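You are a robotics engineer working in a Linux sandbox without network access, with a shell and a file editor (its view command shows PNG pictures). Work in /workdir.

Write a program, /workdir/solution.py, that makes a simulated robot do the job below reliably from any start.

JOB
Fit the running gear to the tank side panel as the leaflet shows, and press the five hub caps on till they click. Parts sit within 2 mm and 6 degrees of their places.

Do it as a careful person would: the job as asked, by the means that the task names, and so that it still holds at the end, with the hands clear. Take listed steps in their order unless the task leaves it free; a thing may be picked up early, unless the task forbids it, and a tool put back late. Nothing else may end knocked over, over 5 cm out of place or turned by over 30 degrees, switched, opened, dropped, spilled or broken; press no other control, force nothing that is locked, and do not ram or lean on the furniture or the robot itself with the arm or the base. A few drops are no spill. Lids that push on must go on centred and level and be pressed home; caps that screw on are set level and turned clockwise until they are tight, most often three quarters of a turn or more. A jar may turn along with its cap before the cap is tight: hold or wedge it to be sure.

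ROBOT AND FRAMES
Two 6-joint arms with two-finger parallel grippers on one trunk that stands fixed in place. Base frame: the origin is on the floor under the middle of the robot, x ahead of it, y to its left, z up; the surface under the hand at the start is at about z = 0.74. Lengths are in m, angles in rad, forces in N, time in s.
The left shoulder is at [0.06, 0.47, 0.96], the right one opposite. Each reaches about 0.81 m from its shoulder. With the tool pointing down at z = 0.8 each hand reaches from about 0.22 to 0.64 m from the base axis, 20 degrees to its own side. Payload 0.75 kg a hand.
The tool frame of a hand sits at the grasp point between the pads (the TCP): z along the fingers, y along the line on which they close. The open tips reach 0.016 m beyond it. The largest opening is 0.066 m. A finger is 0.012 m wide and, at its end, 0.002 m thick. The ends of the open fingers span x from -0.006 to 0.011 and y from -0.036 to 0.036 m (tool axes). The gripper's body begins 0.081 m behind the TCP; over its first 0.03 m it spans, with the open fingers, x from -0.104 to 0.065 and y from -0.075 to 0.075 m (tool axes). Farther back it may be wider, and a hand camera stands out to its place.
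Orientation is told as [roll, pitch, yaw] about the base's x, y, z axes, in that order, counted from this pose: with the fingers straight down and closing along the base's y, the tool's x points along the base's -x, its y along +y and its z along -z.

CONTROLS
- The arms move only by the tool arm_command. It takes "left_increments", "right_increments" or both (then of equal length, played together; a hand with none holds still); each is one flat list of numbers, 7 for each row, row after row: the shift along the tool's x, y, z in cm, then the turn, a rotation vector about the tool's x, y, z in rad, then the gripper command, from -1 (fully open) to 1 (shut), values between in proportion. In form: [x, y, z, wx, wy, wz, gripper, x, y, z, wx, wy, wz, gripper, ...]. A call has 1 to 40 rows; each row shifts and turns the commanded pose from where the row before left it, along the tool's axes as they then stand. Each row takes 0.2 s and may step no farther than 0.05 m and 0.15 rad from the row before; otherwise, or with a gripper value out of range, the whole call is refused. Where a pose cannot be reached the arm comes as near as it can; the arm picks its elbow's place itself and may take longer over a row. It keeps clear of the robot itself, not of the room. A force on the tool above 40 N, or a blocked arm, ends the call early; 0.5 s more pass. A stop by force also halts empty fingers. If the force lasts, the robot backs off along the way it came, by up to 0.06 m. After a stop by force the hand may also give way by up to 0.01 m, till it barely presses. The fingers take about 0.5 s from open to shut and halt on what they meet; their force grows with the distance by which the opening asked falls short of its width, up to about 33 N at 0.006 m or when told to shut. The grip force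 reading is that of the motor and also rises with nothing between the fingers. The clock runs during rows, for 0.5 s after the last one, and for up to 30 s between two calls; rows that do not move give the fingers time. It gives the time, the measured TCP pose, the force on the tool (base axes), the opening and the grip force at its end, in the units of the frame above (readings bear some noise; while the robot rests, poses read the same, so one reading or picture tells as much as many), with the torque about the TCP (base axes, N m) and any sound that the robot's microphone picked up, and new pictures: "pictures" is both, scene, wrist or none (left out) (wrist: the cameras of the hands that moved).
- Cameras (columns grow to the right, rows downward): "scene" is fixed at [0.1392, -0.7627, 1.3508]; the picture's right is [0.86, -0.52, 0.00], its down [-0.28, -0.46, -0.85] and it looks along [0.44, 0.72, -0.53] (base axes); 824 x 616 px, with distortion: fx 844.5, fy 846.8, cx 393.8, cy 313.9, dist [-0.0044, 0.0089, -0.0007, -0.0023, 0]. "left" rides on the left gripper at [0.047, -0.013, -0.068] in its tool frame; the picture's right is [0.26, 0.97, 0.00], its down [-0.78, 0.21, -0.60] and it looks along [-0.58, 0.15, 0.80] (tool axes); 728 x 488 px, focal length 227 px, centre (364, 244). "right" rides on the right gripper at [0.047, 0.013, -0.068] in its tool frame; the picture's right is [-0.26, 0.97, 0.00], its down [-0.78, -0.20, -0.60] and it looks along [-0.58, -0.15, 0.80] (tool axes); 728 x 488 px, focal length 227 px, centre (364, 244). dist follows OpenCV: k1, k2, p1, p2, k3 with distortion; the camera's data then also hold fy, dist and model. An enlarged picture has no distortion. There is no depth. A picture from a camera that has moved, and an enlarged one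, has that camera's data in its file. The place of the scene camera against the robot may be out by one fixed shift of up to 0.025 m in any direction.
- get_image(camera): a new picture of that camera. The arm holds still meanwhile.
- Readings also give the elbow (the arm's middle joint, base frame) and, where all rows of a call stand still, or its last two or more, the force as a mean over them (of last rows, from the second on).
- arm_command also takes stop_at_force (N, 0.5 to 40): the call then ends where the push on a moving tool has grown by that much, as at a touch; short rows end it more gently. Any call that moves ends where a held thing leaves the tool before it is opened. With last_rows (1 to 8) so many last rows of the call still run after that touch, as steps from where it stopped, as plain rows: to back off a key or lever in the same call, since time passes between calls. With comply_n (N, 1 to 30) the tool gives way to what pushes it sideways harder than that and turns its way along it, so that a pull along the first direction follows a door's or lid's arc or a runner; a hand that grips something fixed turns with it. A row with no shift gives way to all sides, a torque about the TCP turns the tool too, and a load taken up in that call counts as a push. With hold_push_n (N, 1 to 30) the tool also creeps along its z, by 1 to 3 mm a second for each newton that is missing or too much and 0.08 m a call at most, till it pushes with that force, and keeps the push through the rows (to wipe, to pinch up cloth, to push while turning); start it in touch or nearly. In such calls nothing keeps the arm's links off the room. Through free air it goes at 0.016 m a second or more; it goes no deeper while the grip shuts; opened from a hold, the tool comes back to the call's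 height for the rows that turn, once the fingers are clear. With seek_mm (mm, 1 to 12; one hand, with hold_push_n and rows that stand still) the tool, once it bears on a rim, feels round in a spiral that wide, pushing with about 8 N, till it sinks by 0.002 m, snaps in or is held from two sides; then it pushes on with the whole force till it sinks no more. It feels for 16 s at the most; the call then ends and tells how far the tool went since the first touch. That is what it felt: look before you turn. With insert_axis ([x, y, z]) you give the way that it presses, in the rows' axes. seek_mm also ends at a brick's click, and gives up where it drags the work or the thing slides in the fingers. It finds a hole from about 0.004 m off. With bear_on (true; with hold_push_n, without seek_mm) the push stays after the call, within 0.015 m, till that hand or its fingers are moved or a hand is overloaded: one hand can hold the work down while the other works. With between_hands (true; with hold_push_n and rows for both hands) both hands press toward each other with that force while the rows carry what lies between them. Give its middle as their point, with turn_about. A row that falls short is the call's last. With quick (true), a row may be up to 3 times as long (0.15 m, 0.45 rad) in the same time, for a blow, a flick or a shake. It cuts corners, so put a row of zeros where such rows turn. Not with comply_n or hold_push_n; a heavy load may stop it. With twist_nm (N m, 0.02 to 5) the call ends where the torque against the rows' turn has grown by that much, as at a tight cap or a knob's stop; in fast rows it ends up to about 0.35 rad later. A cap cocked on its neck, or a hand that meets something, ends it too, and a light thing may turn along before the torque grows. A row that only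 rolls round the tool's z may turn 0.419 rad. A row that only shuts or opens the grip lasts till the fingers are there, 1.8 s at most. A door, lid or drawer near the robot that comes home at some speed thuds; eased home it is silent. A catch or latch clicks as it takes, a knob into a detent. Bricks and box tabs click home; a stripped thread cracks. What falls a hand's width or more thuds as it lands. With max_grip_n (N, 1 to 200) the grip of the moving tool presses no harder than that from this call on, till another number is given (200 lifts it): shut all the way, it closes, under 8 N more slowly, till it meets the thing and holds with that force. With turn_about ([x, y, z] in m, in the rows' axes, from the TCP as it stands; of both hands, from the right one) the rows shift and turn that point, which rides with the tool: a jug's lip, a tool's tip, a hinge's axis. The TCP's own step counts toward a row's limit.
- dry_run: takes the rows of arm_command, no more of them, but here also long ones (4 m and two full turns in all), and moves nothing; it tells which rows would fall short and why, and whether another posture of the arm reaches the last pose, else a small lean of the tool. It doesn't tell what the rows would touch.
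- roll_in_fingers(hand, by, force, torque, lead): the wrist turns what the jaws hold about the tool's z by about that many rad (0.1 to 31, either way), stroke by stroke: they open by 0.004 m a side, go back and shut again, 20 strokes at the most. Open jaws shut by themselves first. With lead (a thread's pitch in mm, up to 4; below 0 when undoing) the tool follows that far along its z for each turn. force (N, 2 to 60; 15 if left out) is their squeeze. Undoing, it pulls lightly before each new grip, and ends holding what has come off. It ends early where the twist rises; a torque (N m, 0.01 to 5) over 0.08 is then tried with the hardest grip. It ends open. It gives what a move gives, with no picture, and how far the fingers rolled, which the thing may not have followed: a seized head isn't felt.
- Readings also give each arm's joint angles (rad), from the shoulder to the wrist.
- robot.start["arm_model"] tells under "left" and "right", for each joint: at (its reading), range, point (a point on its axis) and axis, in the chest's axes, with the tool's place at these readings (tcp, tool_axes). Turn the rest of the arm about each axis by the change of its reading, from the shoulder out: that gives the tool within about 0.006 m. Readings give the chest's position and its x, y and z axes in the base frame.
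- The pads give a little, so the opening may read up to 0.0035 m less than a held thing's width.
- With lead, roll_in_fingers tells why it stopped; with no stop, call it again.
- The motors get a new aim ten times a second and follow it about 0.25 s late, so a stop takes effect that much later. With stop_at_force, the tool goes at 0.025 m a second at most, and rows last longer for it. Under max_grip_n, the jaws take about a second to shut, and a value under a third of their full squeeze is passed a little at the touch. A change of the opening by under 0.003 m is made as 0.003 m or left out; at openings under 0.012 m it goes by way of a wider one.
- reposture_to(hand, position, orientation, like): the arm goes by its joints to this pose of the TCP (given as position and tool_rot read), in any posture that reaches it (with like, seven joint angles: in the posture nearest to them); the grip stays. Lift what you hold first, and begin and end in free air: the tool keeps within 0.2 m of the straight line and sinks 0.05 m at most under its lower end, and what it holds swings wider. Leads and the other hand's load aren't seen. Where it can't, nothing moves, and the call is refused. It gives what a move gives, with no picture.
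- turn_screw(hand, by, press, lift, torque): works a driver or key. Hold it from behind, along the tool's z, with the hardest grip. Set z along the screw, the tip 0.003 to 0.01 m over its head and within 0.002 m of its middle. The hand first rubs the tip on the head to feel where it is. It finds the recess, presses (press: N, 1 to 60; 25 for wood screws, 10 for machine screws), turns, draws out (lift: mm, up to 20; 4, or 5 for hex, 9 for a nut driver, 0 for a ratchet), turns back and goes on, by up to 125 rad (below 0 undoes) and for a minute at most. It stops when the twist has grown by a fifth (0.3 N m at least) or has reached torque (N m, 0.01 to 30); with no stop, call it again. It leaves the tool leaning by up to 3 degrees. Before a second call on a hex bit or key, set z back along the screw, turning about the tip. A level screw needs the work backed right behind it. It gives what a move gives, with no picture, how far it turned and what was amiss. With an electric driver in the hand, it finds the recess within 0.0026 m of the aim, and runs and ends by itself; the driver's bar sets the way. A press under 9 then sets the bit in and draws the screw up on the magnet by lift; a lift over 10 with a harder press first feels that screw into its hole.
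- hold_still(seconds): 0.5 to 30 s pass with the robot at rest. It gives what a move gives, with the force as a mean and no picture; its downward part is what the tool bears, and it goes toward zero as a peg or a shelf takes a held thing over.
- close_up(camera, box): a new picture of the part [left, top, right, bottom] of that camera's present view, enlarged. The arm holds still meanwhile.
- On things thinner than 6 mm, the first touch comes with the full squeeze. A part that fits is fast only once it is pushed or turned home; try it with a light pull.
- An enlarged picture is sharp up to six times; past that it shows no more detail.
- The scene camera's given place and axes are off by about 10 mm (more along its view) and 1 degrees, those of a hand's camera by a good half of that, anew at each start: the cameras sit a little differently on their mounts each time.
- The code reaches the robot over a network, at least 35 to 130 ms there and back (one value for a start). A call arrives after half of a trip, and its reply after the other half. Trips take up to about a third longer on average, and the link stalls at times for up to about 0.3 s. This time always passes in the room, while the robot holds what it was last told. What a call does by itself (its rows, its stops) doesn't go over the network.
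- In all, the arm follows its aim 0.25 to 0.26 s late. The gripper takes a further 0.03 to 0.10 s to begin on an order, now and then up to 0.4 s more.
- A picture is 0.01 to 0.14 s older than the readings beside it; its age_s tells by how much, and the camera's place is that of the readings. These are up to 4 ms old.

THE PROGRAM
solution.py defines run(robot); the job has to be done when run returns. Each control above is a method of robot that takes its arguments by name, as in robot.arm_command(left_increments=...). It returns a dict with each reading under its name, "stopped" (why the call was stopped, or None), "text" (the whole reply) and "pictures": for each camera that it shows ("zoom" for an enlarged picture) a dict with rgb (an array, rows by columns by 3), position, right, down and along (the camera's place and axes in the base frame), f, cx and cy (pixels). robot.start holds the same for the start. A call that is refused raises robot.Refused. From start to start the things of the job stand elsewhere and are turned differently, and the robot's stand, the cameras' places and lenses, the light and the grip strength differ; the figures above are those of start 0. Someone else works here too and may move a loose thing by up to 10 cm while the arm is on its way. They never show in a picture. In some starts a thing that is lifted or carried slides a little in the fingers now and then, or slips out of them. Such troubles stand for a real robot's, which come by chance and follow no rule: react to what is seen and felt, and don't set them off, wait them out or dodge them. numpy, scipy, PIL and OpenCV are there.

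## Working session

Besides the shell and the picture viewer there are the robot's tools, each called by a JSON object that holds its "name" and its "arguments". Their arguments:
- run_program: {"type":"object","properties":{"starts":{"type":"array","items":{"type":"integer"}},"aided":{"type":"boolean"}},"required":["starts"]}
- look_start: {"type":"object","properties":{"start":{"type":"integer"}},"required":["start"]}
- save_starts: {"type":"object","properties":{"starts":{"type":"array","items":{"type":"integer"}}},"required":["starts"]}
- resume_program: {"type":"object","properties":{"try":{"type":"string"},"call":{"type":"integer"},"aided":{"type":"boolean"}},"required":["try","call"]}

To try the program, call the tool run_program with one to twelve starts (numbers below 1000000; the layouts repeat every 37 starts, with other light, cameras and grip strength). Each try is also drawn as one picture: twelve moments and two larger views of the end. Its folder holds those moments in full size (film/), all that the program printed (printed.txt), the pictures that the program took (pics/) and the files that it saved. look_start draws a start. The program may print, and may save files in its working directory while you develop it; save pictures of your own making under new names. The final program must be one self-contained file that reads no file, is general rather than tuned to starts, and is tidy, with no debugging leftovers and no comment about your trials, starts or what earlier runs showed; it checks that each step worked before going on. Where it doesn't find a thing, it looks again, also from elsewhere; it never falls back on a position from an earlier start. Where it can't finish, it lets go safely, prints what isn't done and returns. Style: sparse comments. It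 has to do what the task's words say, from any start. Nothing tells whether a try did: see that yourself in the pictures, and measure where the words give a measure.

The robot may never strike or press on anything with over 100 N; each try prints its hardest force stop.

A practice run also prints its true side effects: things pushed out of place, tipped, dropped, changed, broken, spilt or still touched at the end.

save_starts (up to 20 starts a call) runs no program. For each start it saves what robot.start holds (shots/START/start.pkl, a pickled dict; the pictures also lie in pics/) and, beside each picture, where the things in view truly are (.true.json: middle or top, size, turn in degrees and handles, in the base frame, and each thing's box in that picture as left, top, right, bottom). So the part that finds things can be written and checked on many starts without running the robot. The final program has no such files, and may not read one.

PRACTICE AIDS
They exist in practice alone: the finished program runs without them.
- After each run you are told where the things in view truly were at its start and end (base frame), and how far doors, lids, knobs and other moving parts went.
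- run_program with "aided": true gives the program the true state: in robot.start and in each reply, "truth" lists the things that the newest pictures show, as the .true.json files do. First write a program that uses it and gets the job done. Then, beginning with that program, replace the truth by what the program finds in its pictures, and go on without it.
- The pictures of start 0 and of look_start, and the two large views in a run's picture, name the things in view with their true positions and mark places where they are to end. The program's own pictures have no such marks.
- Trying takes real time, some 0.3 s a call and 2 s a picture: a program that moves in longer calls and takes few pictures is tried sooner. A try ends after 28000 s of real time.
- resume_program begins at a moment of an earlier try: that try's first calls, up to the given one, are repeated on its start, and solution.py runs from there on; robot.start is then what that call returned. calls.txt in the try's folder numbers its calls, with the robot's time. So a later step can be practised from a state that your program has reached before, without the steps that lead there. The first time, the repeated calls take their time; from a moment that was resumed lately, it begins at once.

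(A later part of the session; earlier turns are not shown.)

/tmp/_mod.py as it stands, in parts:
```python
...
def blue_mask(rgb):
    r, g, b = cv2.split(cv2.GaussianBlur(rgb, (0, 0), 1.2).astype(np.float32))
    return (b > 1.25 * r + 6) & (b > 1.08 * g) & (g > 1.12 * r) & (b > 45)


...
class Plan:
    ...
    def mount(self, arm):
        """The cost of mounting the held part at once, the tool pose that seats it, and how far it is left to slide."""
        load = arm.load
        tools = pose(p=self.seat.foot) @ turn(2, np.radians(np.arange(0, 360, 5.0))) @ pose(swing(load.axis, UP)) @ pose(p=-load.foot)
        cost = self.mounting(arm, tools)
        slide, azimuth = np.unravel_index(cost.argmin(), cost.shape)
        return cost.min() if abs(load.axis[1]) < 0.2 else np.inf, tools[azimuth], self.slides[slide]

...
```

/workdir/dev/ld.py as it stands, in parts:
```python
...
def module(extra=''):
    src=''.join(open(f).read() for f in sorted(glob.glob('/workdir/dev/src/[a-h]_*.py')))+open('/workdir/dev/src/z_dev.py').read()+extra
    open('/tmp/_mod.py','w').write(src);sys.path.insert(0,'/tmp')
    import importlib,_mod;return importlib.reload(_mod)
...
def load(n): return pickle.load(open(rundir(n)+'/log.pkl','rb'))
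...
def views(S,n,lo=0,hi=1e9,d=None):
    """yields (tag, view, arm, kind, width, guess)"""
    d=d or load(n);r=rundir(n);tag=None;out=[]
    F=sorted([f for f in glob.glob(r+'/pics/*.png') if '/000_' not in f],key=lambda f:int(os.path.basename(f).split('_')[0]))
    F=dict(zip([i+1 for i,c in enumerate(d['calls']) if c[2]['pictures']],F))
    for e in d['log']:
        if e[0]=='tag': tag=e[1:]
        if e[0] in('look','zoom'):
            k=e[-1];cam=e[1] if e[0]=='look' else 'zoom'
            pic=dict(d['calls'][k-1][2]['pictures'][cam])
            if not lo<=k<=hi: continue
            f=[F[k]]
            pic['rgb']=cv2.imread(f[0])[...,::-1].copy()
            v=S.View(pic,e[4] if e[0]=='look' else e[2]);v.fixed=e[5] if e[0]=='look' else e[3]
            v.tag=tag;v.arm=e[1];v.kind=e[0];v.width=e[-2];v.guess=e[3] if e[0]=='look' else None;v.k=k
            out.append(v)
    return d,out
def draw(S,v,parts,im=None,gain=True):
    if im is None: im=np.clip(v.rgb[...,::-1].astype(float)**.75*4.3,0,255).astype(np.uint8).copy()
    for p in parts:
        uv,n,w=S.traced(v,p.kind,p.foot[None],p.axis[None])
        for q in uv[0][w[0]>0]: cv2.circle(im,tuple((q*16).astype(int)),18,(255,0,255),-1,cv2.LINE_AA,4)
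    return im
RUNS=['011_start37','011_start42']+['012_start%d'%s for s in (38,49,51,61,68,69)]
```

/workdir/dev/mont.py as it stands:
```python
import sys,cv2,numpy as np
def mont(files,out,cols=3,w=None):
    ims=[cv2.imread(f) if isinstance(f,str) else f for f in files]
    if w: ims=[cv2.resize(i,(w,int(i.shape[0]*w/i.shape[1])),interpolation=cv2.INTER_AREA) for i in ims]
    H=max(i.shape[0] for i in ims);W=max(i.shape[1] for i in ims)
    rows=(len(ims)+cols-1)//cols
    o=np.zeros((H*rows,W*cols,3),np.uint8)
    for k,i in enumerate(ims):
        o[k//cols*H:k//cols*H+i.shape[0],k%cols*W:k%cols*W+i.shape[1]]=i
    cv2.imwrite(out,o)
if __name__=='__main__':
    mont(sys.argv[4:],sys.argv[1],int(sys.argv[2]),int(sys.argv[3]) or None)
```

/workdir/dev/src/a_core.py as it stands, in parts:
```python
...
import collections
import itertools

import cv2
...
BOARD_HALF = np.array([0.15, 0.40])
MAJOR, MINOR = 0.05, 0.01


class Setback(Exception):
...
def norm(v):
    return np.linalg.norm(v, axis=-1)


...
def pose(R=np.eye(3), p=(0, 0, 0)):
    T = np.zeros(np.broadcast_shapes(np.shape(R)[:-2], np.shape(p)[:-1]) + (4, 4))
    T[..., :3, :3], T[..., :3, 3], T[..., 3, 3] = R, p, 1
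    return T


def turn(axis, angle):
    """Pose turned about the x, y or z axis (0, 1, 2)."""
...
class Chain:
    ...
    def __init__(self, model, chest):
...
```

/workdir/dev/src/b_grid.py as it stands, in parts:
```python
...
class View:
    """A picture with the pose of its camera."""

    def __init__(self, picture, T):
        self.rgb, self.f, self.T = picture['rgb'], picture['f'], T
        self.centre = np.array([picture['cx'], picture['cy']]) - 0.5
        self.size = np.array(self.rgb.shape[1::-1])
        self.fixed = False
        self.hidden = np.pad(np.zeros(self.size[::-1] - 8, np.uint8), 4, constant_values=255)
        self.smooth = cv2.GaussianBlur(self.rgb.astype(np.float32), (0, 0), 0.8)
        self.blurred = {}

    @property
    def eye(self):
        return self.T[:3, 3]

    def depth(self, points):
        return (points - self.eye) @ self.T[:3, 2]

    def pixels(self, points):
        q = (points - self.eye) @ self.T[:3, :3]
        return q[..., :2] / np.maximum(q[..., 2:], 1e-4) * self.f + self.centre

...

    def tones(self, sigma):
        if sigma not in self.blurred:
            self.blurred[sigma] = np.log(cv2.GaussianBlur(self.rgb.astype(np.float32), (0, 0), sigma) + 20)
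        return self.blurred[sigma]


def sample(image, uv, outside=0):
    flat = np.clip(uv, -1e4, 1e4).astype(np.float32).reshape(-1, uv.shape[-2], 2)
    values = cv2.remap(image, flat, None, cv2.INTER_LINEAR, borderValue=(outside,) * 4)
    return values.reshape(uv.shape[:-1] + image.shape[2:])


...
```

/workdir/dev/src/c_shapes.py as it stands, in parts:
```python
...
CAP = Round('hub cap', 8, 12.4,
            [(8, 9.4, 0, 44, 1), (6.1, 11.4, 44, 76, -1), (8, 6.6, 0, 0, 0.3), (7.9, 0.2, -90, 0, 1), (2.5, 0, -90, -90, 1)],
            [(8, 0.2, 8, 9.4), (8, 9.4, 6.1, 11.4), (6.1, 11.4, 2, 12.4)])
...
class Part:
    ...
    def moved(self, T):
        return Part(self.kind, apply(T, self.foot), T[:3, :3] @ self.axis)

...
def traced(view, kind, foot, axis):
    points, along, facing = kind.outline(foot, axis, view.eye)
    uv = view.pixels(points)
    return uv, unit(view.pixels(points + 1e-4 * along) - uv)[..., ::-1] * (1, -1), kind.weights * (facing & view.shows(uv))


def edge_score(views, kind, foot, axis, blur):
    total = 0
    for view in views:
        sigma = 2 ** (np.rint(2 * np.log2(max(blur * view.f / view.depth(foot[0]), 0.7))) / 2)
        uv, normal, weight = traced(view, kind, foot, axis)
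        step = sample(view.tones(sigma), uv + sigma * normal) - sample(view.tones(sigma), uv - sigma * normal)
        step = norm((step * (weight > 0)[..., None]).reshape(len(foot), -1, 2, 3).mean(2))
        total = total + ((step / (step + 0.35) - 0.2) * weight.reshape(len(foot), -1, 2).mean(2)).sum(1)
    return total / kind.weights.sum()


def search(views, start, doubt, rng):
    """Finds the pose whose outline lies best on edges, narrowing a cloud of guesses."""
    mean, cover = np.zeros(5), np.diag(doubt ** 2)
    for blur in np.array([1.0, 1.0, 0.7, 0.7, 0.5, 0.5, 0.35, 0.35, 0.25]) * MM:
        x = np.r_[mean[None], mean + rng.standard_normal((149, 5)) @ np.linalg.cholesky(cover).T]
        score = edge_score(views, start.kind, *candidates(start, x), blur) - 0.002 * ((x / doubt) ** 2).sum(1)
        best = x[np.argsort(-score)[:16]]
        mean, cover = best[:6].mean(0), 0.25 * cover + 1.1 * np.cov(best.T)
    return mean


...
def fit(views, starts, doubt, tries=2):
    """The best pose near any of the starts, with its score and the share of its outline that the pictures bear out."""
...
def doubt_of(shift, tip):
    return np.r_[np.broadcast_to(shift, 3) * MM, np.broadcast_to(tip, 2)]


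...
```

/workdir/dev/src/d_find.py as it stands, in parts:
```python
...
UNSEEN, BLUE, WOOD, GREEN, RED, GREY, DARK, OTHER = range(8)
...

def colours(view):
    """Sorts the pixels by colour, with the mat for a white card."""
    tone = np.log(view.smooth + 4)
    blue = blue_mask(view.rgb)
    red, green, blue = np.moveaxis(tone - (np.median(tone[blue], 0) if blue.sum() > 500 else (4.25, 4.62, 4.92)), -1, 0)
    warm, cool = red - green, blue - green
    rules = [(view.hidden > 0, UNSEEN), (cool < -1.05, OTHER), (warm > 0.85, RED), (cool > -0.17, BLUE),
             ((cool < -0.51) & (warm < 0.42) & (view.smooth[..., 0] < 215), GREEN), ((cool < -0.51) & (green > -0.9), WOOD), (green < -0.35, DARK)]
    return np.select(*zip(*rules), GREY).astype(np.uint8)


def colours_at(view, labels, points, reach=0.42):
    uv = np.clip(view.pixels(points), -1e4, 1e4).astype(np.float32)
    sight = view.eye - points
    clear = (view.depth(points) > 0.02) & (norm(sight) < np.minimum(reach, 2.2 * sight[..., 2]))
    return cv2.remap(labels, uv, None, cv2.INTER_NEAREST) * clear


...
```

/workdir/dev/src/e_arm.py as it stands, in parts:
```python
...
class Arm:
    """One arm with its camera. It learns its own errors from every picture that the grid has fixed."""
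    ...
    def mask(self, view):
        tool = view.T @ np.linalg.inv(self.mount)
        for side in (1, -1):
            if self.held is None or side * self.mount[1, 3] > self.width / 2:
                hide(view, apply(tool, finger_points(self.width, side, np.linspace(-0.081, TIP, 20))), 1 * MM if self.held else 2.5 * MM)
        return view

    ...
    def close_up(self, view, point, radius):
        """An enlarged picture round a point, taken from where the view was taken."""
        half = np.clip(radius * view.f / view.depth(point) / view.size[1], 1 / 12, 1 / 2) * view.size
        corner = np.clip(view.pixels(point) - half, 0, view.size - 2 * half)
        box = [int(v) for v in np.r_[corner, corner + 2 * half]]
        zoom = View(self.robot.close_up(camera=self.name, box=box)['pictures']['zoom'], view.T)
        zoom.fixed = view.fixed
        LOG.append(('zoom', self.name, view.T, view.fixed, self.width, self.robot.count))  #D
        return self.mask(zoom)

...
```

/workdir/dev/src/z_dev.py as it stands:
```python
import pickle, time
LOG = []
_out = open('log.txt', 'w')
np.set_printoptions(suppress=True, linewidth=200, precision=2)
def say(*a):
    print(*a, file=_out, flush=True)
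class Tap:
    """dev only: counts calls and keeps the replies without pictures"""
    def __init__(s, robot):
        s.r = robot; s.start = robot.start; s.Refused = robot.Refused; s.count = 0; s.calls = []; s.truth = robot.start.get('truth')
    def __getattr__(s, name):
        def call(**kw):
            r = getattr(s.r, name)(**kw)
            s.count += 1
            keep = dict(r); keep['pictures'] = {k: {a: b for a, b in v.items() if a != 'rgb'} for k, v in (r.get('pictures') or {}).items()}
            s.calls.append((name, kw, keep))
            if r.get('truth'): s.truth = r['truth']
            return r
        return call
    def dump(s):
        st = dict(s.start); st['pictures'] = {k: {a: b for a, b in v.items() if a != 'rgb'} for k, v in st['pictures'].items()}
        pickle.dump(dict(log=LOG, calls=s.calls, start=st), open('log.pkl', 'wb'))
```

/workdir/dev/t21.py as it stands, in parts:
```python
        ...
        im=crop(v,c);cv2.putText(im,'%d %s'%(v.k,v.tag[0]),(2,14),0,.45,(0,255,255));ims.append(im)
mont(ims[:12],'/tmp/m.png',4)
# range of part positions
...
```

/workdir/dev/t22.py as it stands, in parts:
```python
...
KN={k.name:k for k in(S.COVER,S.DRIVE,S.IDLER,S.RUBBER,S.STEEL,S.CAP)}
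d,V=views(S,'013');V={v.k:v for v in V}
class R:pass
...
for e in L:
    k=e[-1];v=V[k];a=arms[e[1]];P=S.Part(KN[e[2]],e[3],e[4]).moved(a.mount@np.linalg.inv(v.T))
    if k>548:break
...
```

```bash
cd /workdir/dev; sed -i "s/^d,V=views(S,'013');V={v.k:v for v in V}/d=load('013')/; s/k=e\[-1\];v=V\[k\];/k=e[-1];v=views(S,'013',k,k,d)[1][0];/" t22.py; time python3 t22.py
```

```text
51 final kept 0.11/0.73 d0.0 wide 0.11/0.74 d0.1 | -0.03/0.16>0.11/0.75 e0.1  0.04/0.36>0.11/0.73 e0.1  -0.00/0.20>0.11/0.73 e0.1
57 final kept 0.11/0.73 d0.0 wide 0.11/0.78 d0.1 | 0.04/0.26>0.11/0.77 e0.1  -0.02/0.18>0.11/0.76 e0.1  0.10/0.66>0.11/0.77 e0.1
117 idler kept 0.12/0.80 d0.1 wide 0.12/0.80 d0.1 | 0.05/0.38>0.12/0.80 e0.0  0.02/0.28>0.12/0.81 e0.0  0.01/0.25>0.06/0.29 e7.7
123 idler kept 0.12/0.81 d0.0 wide 0.12/0.81 d0.0 | 0.02/0.28>0.12/0.82 e0.0  0.02/0.24>0.12/0.82 e0.0  0.02/0.25>0.12/0.81 e0.0
129 idler kept 0.12/0.81 d0.0 wide 0.12/0.82 d0.0 | 0.01/0.27>0.12/0.81 e0.0  0.00/0.21>0.12/0.82 e0.0  0.02/0.26>0.12/0.81 e0.0
135 idler kept 0.12/0.82 d0.0 wide 0.12/0.82 d0.0 | 0.02/0.28>0.12/0.83 e0.0  0.01/0.26>0.12/0.82 e0.0  -0.00/0.24>0.12/0.82 e0.0
141 idler kept 0.12/0.82 d0.0 wide 0.12/0.82 d0.0 | 0.03/0.27>0.11/0.82 e0.0  0.03/0.30>0.11/0.83 e0.0  0.00/0.30>0.12/0.83 e0.0
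231 steel kept 0.12/0.74 d0.0 wide 0.12/0.76 d0.1 | 0.03/0.32>0.12/0.76 e0.0  0.03/0.27>0.11/0.78 e0.0  0.00/0.32>0.12/0.77 e0.0
237 steel kept 0.12/0.75 d0.0 wide 0.12/0.76 d0.0 | 0.05/0.38>0.12/0.75 e0.0  0.02/0.33>0.12/0.75 e0.0  0.01/0.28>0.12/0.76 e0.0
243 steel kept 0.12/0.73 d0.0 wide 0.12/0.76 d0.0 | 0.03/0.33>0.12/0.76 e0.0  0.02/0.27>0.12/0.76 e0.0  0.04/0.38>0.12/0.76 e0.0
297 steel kept 0.12/0.73 d0.0 wide 0.12/0.78 d0.0 | 0.01/0.30>0.11/0.79 e0.1  0.02/0.29>0.11/0.75 e0.0  0.05/0.33>0.11/0.74 e0.1
303 steel kept 0.11/0.73 d0.0 wide 0.11/0.75 d0.0 | 0.02/0.28>0.11/0.75 e0.0  0.03/0.32>0.11/0.77 e0.1  0.03/0.31>0.11/0.78 e0.1
309 steel kept 0.11/0.73 d0.0 wide 0.11/0.76 d0.0 | 0.01/0.29>0.11/0.77 e0.0  0.01/0.26>0.11/0.75 e0.0  0.01/0.26>0.11/0.75 e0.0
315 steel kept 0.11/0.73 d0.0 wide 0.11/0.74 d0.0 | 0.05/0.32>0.11/0.74 e0.0  0.05/0.38>0.11/0.73 e0.0  -0.01/0.26>0.11/0.76 e0.0
321 steel kept 0.11/0.73 d0.0 wide 0.11/0.76 d0.0 | 0.01/0.31>0.11/0.77 e0.0  0.02/0.24>0.11/0.76 e0.0  0.00/0.31>0.11/0.78 e0.0
354 hub c kept 0.04/0.75 d0.1 wide 0.04/0.74 d0.1 | -0.01/0.08>0.03/0.37 e1.1  -0.01/0.08>0.03/0.34 e1.3  -0.00/0.13>0.04/0.43 e4.9
357 hub c kept 0.03/0.74 d0.1 wide 0.03/0.74 d0.1 | 0.00/0.26>0.03/0.43 e3.9  -0.01/0.05>0.03/0.51 e6.7  0.01/0.23>0.03/0.34 e3.1
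360 hub c kept 0.03/0.68 d0.1 wide 0.03/0.68 d0.2 | 0.02/0.31>0.02/0.46 e3.6  -0.00/0.08>0.03/0.68 e0.1  -0.00/0.22>0.03/0.67 e0.0
363 hub c kept 0.03/0.65 d0.0 wide 0.03/0.64 d0.0 | 0.01/0.19>0.02/0.44 e3.1  0.01/0.26>0.01/0.19 e2.9  0.00/0.26>0.01/0.29 e2.3
366 hub c kept 0.02/0.56 d0.0 wide 0.02/0.42 d1.9 | -0.00/0.15>0.01/0.23 e12.0  -0.00/0.05>0.01/0.15 e14.3  -0.01/0.07>0.02/0.56 e2.1
369 hub c kept 0.01/0.52 d0.1 wide 0.02/0.51 d1.7 | -0.00/0.10>0.01/0.16 e9.8  -0.00/0.13>0.00/0.22 e9.4  -0.01/0.08>0.01/0.43 e1.8
372 hub c kept 0.01/0.57 d0.0 wide 0.02/0.61 d0.9 | -0.00/0.13>0.00/0.20 e9.8  -0.01/0.12>0.02/0.59 e1.1  -0.01/0.18>0.00/0.22 e9.6
375 hub c kept 0.02/0.59 d0.2 wide 0.03/0.63 d0.9 | -0.00/0.11>0.03/0.64 e1.7  0.01/0.26>0.01/0.29 e1.4  0.00/0.22>0.02/0.62 e1.4
378 hub c kept 0.02/0.58 d0.1 wide 0.02/0.59 d0.7 | -0.01/0.13>-0.00/0.19 e9.6  -0.01/0.07>0.01/0.27 e11.8  0.00/0.19>0.01/0.18 e10.3
381 hub c kept 0.02/0.54 d0.1 wide 0.02/0.53 d0.7 | 0.02/0.40>0.02/0.53 e0.8  -0.01/0.11>0.02/0.53 e0.9  -0.01/0.08>0.02/0.54 e1.0
384 hub c kept 0.02/0.57 d0.1 wide 0.02/0.54 d0.9 | -0.01/0.11>0.02/0.57 e1.5  -0.00/0.14>0.02/0.52 e1.1  -0.00/0.14>0.02/0.37 e0.5
404 hub c kept 0.03/0.65 d0.0 wide 0.03/0.66 d0.0 | 0.00/0.19>0.02/0.37 e1.5  -0.00/0.23>0.03/0.67 e0.4  -0.00/0.16>0.03/0.38 e1.3
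407 hub c kept 0.03/0.77 d0.1 wide 0.03/0.75 d0.1 | 0.00/0.22>0.04/0.48 e6.0  -0.01/0.06>0.03/0.48 e5.9  -0.00/0.07>0.03/0.41 e3.1
410 hub c kept 0.03/0.70 d0.0 wide 0.03/0.70 d0.0 | 0.00/0.16>0.03/0.45 e1.3  0.02/0.27>0.03/0.40 e2.0  -0.01/0.09>0.03/0.50 e3.3
413 hub c kept 0.02/0.68 d0.1 wide 0.02/0.68 d0.2 | -0.01/0.05>0.01/0.35 e2.4  -0.00/0.14>0.01/0.35 e2.1  -0.00/0.10>0.02/0.68 e0.3
416 hub c kept 0.02/0.69 d0.0 wide 0.02/0.69 d0.1 | 0.02/0.30>0.02/0.38 e0.3  -0.00/0.16>0.02/0.46 e3.4  0.02/0.40>0.02/0.69 e0.1
419 hub c kept 0.02/0.68 d0.0 wide 0.02/0.68 d0.0 | -0.01/0.08>0.02/0.68 e0.1  -0.00/0.19>0.02/0.38 e4.3  0.02/0.37>0.02/0.68 e0.0
422 hub c kept 0.03/0.68 d0.1 wide 0.03/0.68 d0.1 | 0.00/0.19>0.03/0.48 e2.7  0.00/0.29>0.03/0.45 e5.4  -0.01/0.21>0.02/0.22 e5.7
425 hub c kept 0.03/0.69 d0.0 wide 0.03/0.69 d0.0 | -0.00/0.17>0.03/0.70 e0.1  0.00/0.22>0.03/0.44 e4.9  -0.01/0.10>0.02/0.39 e4.0
428 hub c kept 0.03/0.68 d0.0 wide 0.03/0.68 d0.0 | -0.00/0.20>0.02/0.45 e6.4  -0.01/0.09>0.02/0.45 e4.7  0.00/0.26>0.02/0.46 e6.8
431 hub c kept 0.02/0.64 d0.1 wide 0.02/0.64 d0.1 | -0.01/0.07>0.02/0.64 e0.0  -0.01/0.11>0.02/0.60 e0.8  0.01/0.25>0.01/0.35 e4.3
434 hub c kept 0.03/0.72 d0.1 wide 0.03/0.72 d0.1 | -0.01/0.11>0.03/0.72 e0.0  0.00/0.17>0.03/0.45 e2.1  0.00/0.12>0.03/0.71 e0.5
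437 hub c kept 0.03/0.70 d0.0 wide 0.03/0.70 d0.1 | 0.00/0.18>0.02/0.50 e4.5  -0.01/0.03>0.03/0.73 e0.1  0.01/0.26>0.04/0.42 e4.4
440 hub c kept 0.02/0.68 d0.1 wide 0.02/0.67 d0.1 | -0.01/0.11>0.02/0.67 e0.0  0.02/0.66>0.02/0.68 e0.1  -0.01/0.10>0.02/0.38 e2.4
444 hub c kept 0.02/0.59 d0.0 wide 0.02/0.54 d3.1 | 0.00/0.11>0.03/0.60 e4.1  0.01/0.20>0.02/0.57 e3.8  -0.00/0.21>0.01/0.40 e4.7
447 hub c kept 0.01/0.55 d0.0 wide 0.02/0.42 d0.7 | 0.01/0.14>0.01/0.41 e2.1  0.00/0.18>0.01/0.29 e1.2  -0.00/0.12>0.02/0.43 e3.9
450 hub c kept 0.01/0.57 d0.0 wide 0.02/0.39 d0.6 | -0.01/0.16>0.02/0.59 e4.1  0.00/0.15>0.02/0.42 e4.5  -0.00/0.20>0.02/0.56 e1.9
453 hub c kept 0.02/0.64 d0.0 wide 0.02/0.59 d1.5 | -0.01/0.06>0.02/0.54 e0.9  0.01/0.19>0.01/0.25 e7.0  -0.01/0.07>0.02/0.42 e0.5
456 hub c kept 0.01/0.22 d0.1 wide 0.02/0.67 d1.9 | -0.00/0.17>0.01/0.34 e5.0  -0.01/0.05>0.02/0.65 e1.4  0.00/0.17>0.02/0.67 e2.0
459 hub c kept 0.00/0.27 d0.1 wide 0.02/0.64 d2.1 | -0.01/0.04>0.01/0.23 e12.5  0.00/0.28>0.02/0.59 e2.1  -0.01/0.07>0.01/0.63 e1.0
462 hub c kept 0.00/0.27 d0.1 wide 0.02/0.63 d2.2 | 0.00/0.21>0.02/0.63 e2.3  -0.01/0.05>0.02/0.55 e2.6  0.01/0.22>0.02/0.52 e1.8
482 hub c kept 0.05/0.81 d0.1 wide 0.05/0.77 d0.2 | -0.01/0.09>0.04/0.79 e0.0  0.03/0.27>0.05/0.77 e0.2  0.00/0.24>0.05/0.80 e0.1
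485 hub c kept 0.03/0.71 d0.0 wide 0.04/0.72 d0.3 | -0.00/0.16>0.02/0.37 e6.7  -0.00/0.11>0.02/0.40 e1.0  -0.01/0.21>0.03/0.42 e2.0
488 hub c kept 0.04/0.70 d0.1 wide 0.04/0.70 d0.1 | 0.00/0.25>0.03/0.41 e2.5  0.01/0.22>0.03/0.46 e2.4  -0.01/0.12>0.03/0.42 e3.0
491 hub c kept 0.04/0.74 d0.0 wide 0.04/0.76 d0.0 | -0.01/0.13>0.04/0.76 e0.1  -0.00/0.06>0.03/0.75 e0.1  -0.01/0.16>0.03/0.73 e0.3
494 hub c kept 0.03/0.71 d0.0 wide 0.03/0.73 d0.1 | 0.02/0.36>0.03/0.72 e0.3  0.03/0.54>0.03/0.70 e0.0  0.01/0.19>0.04/0.66 e1.2
497 hub c kept 0.03/0.74 d0.1 wide 0.03/0.73 d0.2 | -0.01/0.16>0.03/0.74 e0.2  0.00/0.31>0.01/0.34 e4.7  0.00/0.25>0.03/0.75 e0.2
500 hub c kept 0.02/0.62 d0.3 wide 0.02/0.41 d1.7 | -0.00/0.11>0.02/0.34 e4.4  -0.00/0.16>0.02/0.40 e1.8  0.01/0.29>0.02/0.44 e1.4
503 hub c kept 0.02/0.70 d0.1 wide 0.03/0.69 d1.5 | -0.00/0.14>0.02/0.34 e8.7  -0.00/0.17>0.02/0.37 e10.0  0.00/0.18>0.03/0.71 e1.7
506 hub c kept 0.03/0.51 d0.1 wide 0.03/0.73 d1.2 | -0.00/0.17>0.02/0.40 e9.1  -0.01/0.14>0.03/0.76 e1.5  -0.00/0.15>0.03/0.75 e1.3
509 hub c kept -0.00/0.18 d0.2 wide 0.03/0.43 d0.9 | -0.00/0.17>0.03/0.66 e3.6  -0.01/0.11>0.01/0.39 e6.2  0.00/0.15>0.03/0.70 e3.8
512 hub c kept -0.01/0.19 d0.2 wide 0.03/0.66 d1.7 | -0.01/0.11>0.02/0.56 e1.2  -0.01/0.14>-0.01/0.20 e8.3  0.00/0.17>0.00/0.17 e5.0
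515 hub c kept -0.01/0.23 d0.1 wide 0.03/0.61 d1.4 | -0.00/0.14>0.01/0.24 e7.0  -0.01/0.13>-0.00/0.18 e4.4  -0.00/0.13>0.03/0.62 e1.9
536 hub c kept 0.00/0.07 d0.1 wide 0.01/0.21 d1.6 | 0.00/0.04>0.00/0.19 e5.1  -0.00/0.03>0.00/0.15 e7.6  0.00/0.00>0.01/0.11 e2.6
539 hub c kept -0.00/0.06 d0.1 wide 0.01/0.18 d5.4 | 0.00/0.00>0.00/0.00 e1.3  0.00/0.15>0.01/0.25 e6.4  -0.00/0.06>0.01/0.30 e8.3
542 hub c kept 0.00/0.07 d0.0 wide 0.00/0.09 d3.4 | 0.00/0.00>0.00/0.11 e3.6  -0.00/0.06>0.00/0.10 e4.4  0.00/0.00>0.00/0.00 e2.9
545 hub c kept 0.00/0.07 d0.0 wide 0.00/0.15 d4.4 | 0.00/0.00>0.00/0.15 e3.1  0.00/0.00>0.00/0.10 e2.7  0.00/0.07>0.00/0.09 e4.5
548 hub c kept 0.00/0.07 d0.0 wide 0.01/0.17 d2.8 | 0.00/0.04>0.01/0.16 e4.4  -0.00/0.02>0.01/0.12 e4.3  0.00/0.07>0.00/0.18 e6.9
real	4m4.381s
user	4m3.725s
sys	0m0.324s
```

```bash
cd /workdir/dev; cat > t23.py <<'E'
from ld import *
S=module();S.say=lambda *a:0
ims=[]
def soft(v,w):
    tone=np.log(v.smooth+4);b=S.blue_mask(w.rgb);white=np.median(np.log(w.smooth+4)[b],0)
    r,g,b=np.moveaxis(tone-white,-1,0)
    return np.clip((-.38-(b-g))/.2,0,1)*np.clip((.48-(r-g))/.12,0,1),b-g,r-g
def add(R,k,d):
    w,v=views(S,R,k-1,k,d)[1]
    g,cool,warm=soft(v,w)
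    im=np.hstack([draw(S,v,[])[:,150:-150],cv2.cvtColor((g*255).astype(np.uint8),8)[:,150:-150]]);cv2.putText(im,'%s %d'%(R,k),(8,28),0,.9,(0,255,255),2);ims.append(im)
d=load('013')
for k in(354,363,372,407,500,536,542):add('013',k,d)
for R in RUNS:
    d=load(R);tag=None
    for e in d['log']:
        if e[0]=='tag':tag=e[1:]
        if e[0]=='zoom' and tag[0]=='hover' and tag[1]['name']=='hub cap' and tag[1]['tilt']>3:add(R,e[-1],d)
mont(ims,'/tmp/m.png',4,480)
E
python3 t23.py
```

```text
(no output)
```

View /tmp/m.png

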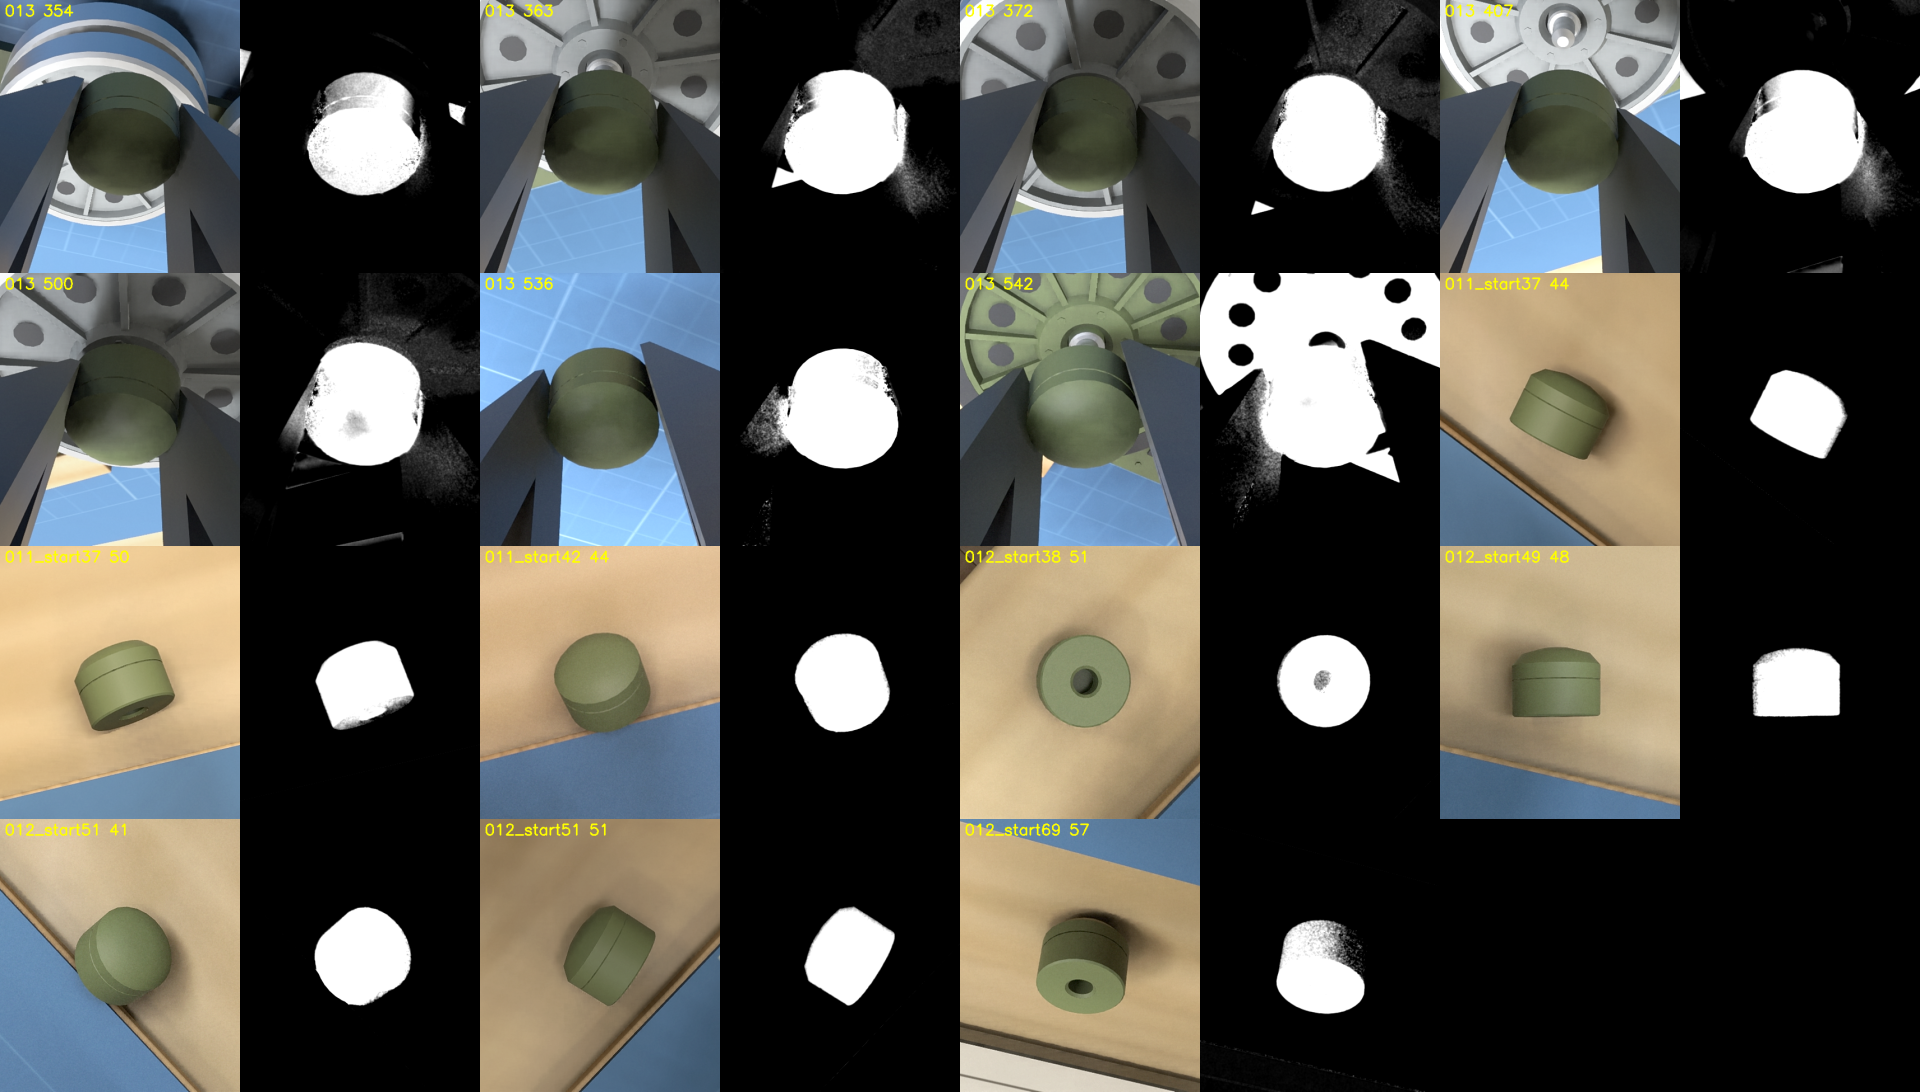

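```bash
cd /workdir/dev; python3 - <<'E'
s=open('src/b_grid.py').read()
s=s.replace('''    def __init__(self, picture, T):
        self.rgb, self.f, self.T = picture['rgb'], picture['f'], T
''','''    def __init__(self, picture, T, white=None):
        self.rgb, self.f, self.T = picture['rgb'], picture['f'], T
''')
s=s.replace('''        self.blurred = {}

''','''        self.blurred = {}
        if white is None:
            mat = self.smooth[blue_mask(self.rgb)]
            white = np.median(mat, 0) if len(mat) > 500 else MAT_COLOUR
        self.white = white

''')
s=s.replace('''    def tones(self, sigma):
        if sigma not in self.blurred:
            self.blurred[sigma] = np.log(cv2.GaussianBlur(self.rgb.astype(np.float32), (0, 0), sigma) + 20)
        return self.blurred[sigma]
''','''    @functools.cached_property
    def hues(self):
        """Redness, blueness and brightness, with the mat for a white card."""
        red, green, blue = np.moveaxis(np.log((self.smooth + 4) / np.float32(self.white + 4)), -1, 0)
        return red - green, blue - green, green

    def tones(self, sigma):
        """The blurred picture on a log scale; a fourth channel tells how olive green it is."""
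        if sigma not in self.blurred:
            warm, cool, _ = self.hues
            olive = np.clip((-0.38 - cool) / 0.2, 0, 1) * np.clip((0.48 - warm) / 0.12, 0, 1)
            tones = cv2.GaussianBlur(np.dstack([self.rgb, olive]), (0, 0), sigma)
            tones[..., :3] = np.log(tones[..., :3] + 20)
            self.blurred[sigma] = tones
        return self.blurred[sigma]
''')
open('src/b_grid.py','w').write(s)
s=open('src/a_core.py').read()
s=s.replace('import itertools\n','import functools\nimport itertools\n').replace("MAJOR, MINOR = 0.05, 0.01\n","MAJOR, MINOR = 0.05, 0.01\nMAT_COLOUR = np.array([66.0, 97, 133])\n")
open('src/a_core.py','w').write(s)
s=open('src/c_shapes.py').read()
a=s.index('def edge_score');b=s.index('def search(')
s=s[:a]+'''def edge_score(views, kind, foot, axis, blur):
    """How well each pose's outline lies on edges. The caps are dark, so their colour has to help."""
    total = 0
    for view in views:
        sigma = 2 ** (np.rint(2 * np.log2(max(blur * view.f / view.depth(foot[0]), 0.7))) / 2)
        uv, normal, weight = traced(view, kind, foot, axis)
        step = sample(view.tones(sigma), uv + sigma * normal) - sample(view.tones(sigma), uv - sigma * normal)
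        if kind is CAP:
            inward = np.sign(((view.pixels(foot + axis * kind.height / 2)[:, None] - uv) * normal).sum(-1))
            total = total + GAIN * (weight * inward * step[..., 3]).sum(1)
        step = norm((step[..., :3] * (weight > 0)[..., None]).reshape(len(foot), -1, 2, 3).mean(2))
        total = total + ((step / (step + 0.35) - 0.2) * weight.reshape(len(foot), -1, 2).mean(2)).sum(1)
    return total / kind.weights.sum()


GAIN = 0.5
'''+s[b:]
open('src/c_shapes.py','w').write(s)
s=open('src/d_find.py').read()
a=s.index('def colours(view)');b=s.index('def colours_at')
s=s[:a]+'''def colours(view):
    warm, cool, bright = view.hues
    yellowish = cool < -0.51
    rules = [(view.hidden > 0, UNSEEN), (cool < -1.05, OTHER), (warm > 0.85, RED), (cool > -0.17, BLUE),
             (yellowish & (warm < 0.42) & (view.smooth[..., 0] < 215), GREEN), (yellowish & (bright > -0.9), WOOD), (bright < -0.35, DARK)]
    return np.select(*zip(*rules), GREY).astype(np.uint8)


'''+s[b:]
open('src/d_find.py','w').write(s)
s=open('src/e_arm.py').read()
s=s.replace("['pictures']['zoom'], view.T)","['pictures']['zoom'], view.T, view.white)")
open('src/e_arm.py','w').write(s)
s=open('ld.py').read()
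s=s.replace("v=S.View(pic,e[4] if e[0]=='look' else e[2]);","""white=None
            if e[0]=='zoom':
                j=max(x[-1] for x in d['log'] if x[0]=='look' and x[-1]<k);q=dict(pic);q['rgb']=cv2.imread(F[j])[...,::-1].copy();white=S.View(q,np.eye(4)).white
            v=S.View(pic,e[4] if e[0]=='look' else e[2],white);""")
open('ld.py','w').write(s)
E
cat > t22.py <<'E'
# in-hand cap fits in the tool frame: recovery from made-up slips
from ld import *
S=module();S.say=lambda *a:0;S.GAIN=float(sys.argv[1])
d=load('013')
class R:pass
r=R();r.start=d['start'];r.start['pictures']={k:dict(v,rgb=None) for k,v in r.start['pictures'].items()}
L={e[-1]:e for e in d['log'] if e[0]=='load'};rng=np.random.default_rng(1)
arms={n:S.Arm(r,n) for n in('left','right')};E=[]
for ks in ((354,357,363,366,372),(404,407,416,444),(482,488,497),(536,539,542,545)):
  e=L[ks[0]];a=arms[e[1]];prior=S.Part(S.CAP,e[3],e[4]).moved(a.mount@np.linalg.inv(views(S,'013',ks[0],ks[0],d)[1][0].T))
  for k in ks:
    v=views(S,'013',k,k,d)[1][0]
    a.width=v.width;a.held=prior;v.T=a.mount;a.mask(v)
    f=S.fit([v],[prior],S.doubt_of((1,.5,1),(.03,.02)),0)
    out=[]
    for i in range(4):
        sl=f.part.moved(S.pose(p=f.part.middle+rng.normal(0,.002,3)*[1,0,1])@S.turn(1,rng.normal(0,.15))@S.pose(p=-f.part.middle))
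        w2=S.fit([v],[sl],S.doubt_of((3,.5,3),(.2,.02)),6)
        E.append(S.norm(w2.part.foot-f.part.foot)*1e3);out.append('%.3f/%.2f e%.1f'%(w2.score,w2.share,E[-1]))
    print(k,'kept %.3f/%.2f d%.1f'%(f.score,f.share,S.norm(f.part.foot-prior.foot)*1e3),'  '.join(out))
print(np.mean(np.array(E)<.7))
E
(python3 t22.py 0.3 > /tmp/a.txt &  sleep 3; python3 t22.py 1 > /tmp/b.txt; wait); cat /tmp/a.txt /tmp/b.txt
```

```text
354 kept 0.053/0.75 d0.1 0.048/0.39 e1.2  0.052/0.75 e0.1  0.053/0.75 e0.1  0.052/0.75 e0.1
357 kept 0.049/0.74 d0.1 0.043/0.31 e1.5  0.048/0.69 e0.4  0.035/0.41 e3.2  0.056/0.48 e5.2
363 kept 0.042/0.67 d0.1 0.042/0.62 e0.2  0.030/0.42 e3.5  0.029/0.36 e1.3  0.042/0.66 e0.1
366 kept 0.029/0.55 d0.1 0.019/0.35 e0.2  0.023/0.27 e3.0  0.025/0.35 e1.7  0.020/0.37 e1.1
372 kept 0.026/0.59 d0.0 0.034/0.59 e1.1  0.026/0.60 e0.8  0.031/0.57 e0.7  0.034/0.61 e1.2
404 kept 0.046/0.65 d0.0 0.051/0.40 e1.3  0.041/0.30 e1.0  0.037/0.33 e1.7  0.058/0.41 e3.0
407 kept 0.048/0.76 d0.1 0.039/0.39 e1.4  0.033/0.40 e1.4  0.055/0.39 e1.4  0.043/0.40 e1.4
416 kept 0.037/0.68 d0.0 0.037/0.64 e0.1  0.036/0.68 e0.2  0.033/0.35 e2.3  0.028/0.40 e2.0
444 kept 0.029/0.59 d0.1 0.023/0.45 e0.8  0.030/0.34 e2.4  0.031/0.28 e2.7  0.029/0.47 e0.1
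482 kept 0.063/0.81 d0.1 0.063/0.82 e0.0  0.063/0.78 e0.2  0.059/0.80 e0.1  0.058/0.79 e0.2
488 kept 0.059/0.70 d0.1 0.059/0.70 e0.4  0.057/0.68 e0.5  0.059/0.69 e0.2  0.058/0.69 e0.4
497 kept 0.048/0.74 d0.1 0.046/0.75 e0.3  0.045/0.38 e2.8  0.047/0.76 e0.1  0.045/0.74 e0.1
536 kept 0.007/0.07 d0.1 0.011/0.17 e1.1  0.022/0.21 e1.3  0.009/0.20 e5.8  0.006/0.07 e1.4
539 kept -0.001/0.06 d0.1 0.004/0.22 e2.9  0.007/0.20 e1.8  0.001/0.16 e4.6  0.002/0.19 e4.7
542 kept 0.000/0.07 d0.0 0.001/0.06 e2.7  0.000/0.00 e2.0  0.000/0.13 e2.2  0.000/0.00 e4.1
545 kept 0.002/0.07 d0.1 0.003/0.13 e3.3  0.006/0.13 e6.9  0.001/0.10 e3.3  0.004/0.12 e3.0
0.328125
354 kept 0.087/0.75 d0.1 0.097/0.39 e1.5  0.086/0.74 e0.1  0.087/0.74 e0.0  0.086/0.74 e0.0
357 kept 0.081/0.74 d0.1 0.102/0.36 e1.8  0.075/0.30 e1.2  0.090/0.40 e1.2  0.095/0.34 e1.8
363 kept 0.078/0.67 d0.1 0.070/0.30 e1.1  0.075/0.32 e1.2  0.077/0.36 e1.4  0.079/0.38 e1.3
366 kept 0.060/0.55 d0.1 0.059/0.13 e1.4  0.058/0.16 e1.2  0.067/0.19 e2.3  0.081/0.15 e2.2
372 kept 0.056/0.59 d0.0 0.053/0.23 e2.8  0.055/0.45 e5.0  0.055/0.23 e1.2  0.062/0.37 e1.4
404 kept 0.082/0.65 d0.0 0.106/0.30 e1.4  0.095/0.25 e1.1  0.089/0.31 e1.9  0.102/0.38 e2.3
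407 kept 0.083/0.76 d0.1 0.094/0.36 e1.4  0.087/0.39 e1.4  0.111/0.40 e1.5  0.098/0.36 e1.5
416 kept 0.074/0.68 d0.0 0.075/0.64 e0.1  0.077/0.33 e1.1  0.078/0.35 e3.2  0.076/0.31 e2.7
444 kept 0.061/0.59 d0.1 0.064/0.28 e0.8  0.071/0.36 e2.5  0.073/0.37 e2.6  0.065/0.31 e3.7
482 kept 0.101/0.81 d0.1 0.101/0.82 e0.0  0.102/0.81 e0.1  0.098/0.82 e0.0  0.097/0.83 e0.2
488 kept 0.105/0.70 d0.1 0.104/0.71 e0.0  0.105/0.67 e0.4  0.107/0.69 e0.2  0.106/0.73 e0.3
497 kept 0.093/0.74 d0.1 0.096/0.48 e0.3  0.121/0.32 e8.2  0.096/0.65 e0.2  0.095/0.61 e0.2
536 kept 0.014/0.07 d0.1 0.043/0.18 e0.8  0.043/0.20 e1.2  0.014/0.09 e2.4  0.013/0.09 e0.8
539 kept -0.001/0.06 d0.1 0.021/0.21 e2.4  0.023/0.20 e1.5  0.014/0.16 e1.3  0.017/0.23 e0.8
542 kept 0.000/0.07 d0.0 0.006/0.12 e4.1  0.002/0.25 e10.1  0.009/0.23 e10.0  0.004/0.14 e3.0
545 kept 0.002/0.07 d0.1 0.010/0.10 e3.2  0.011/0.09 e5.2  0.007/0.11 e3.5  0.011/0.28 e10.7
0.234375
```

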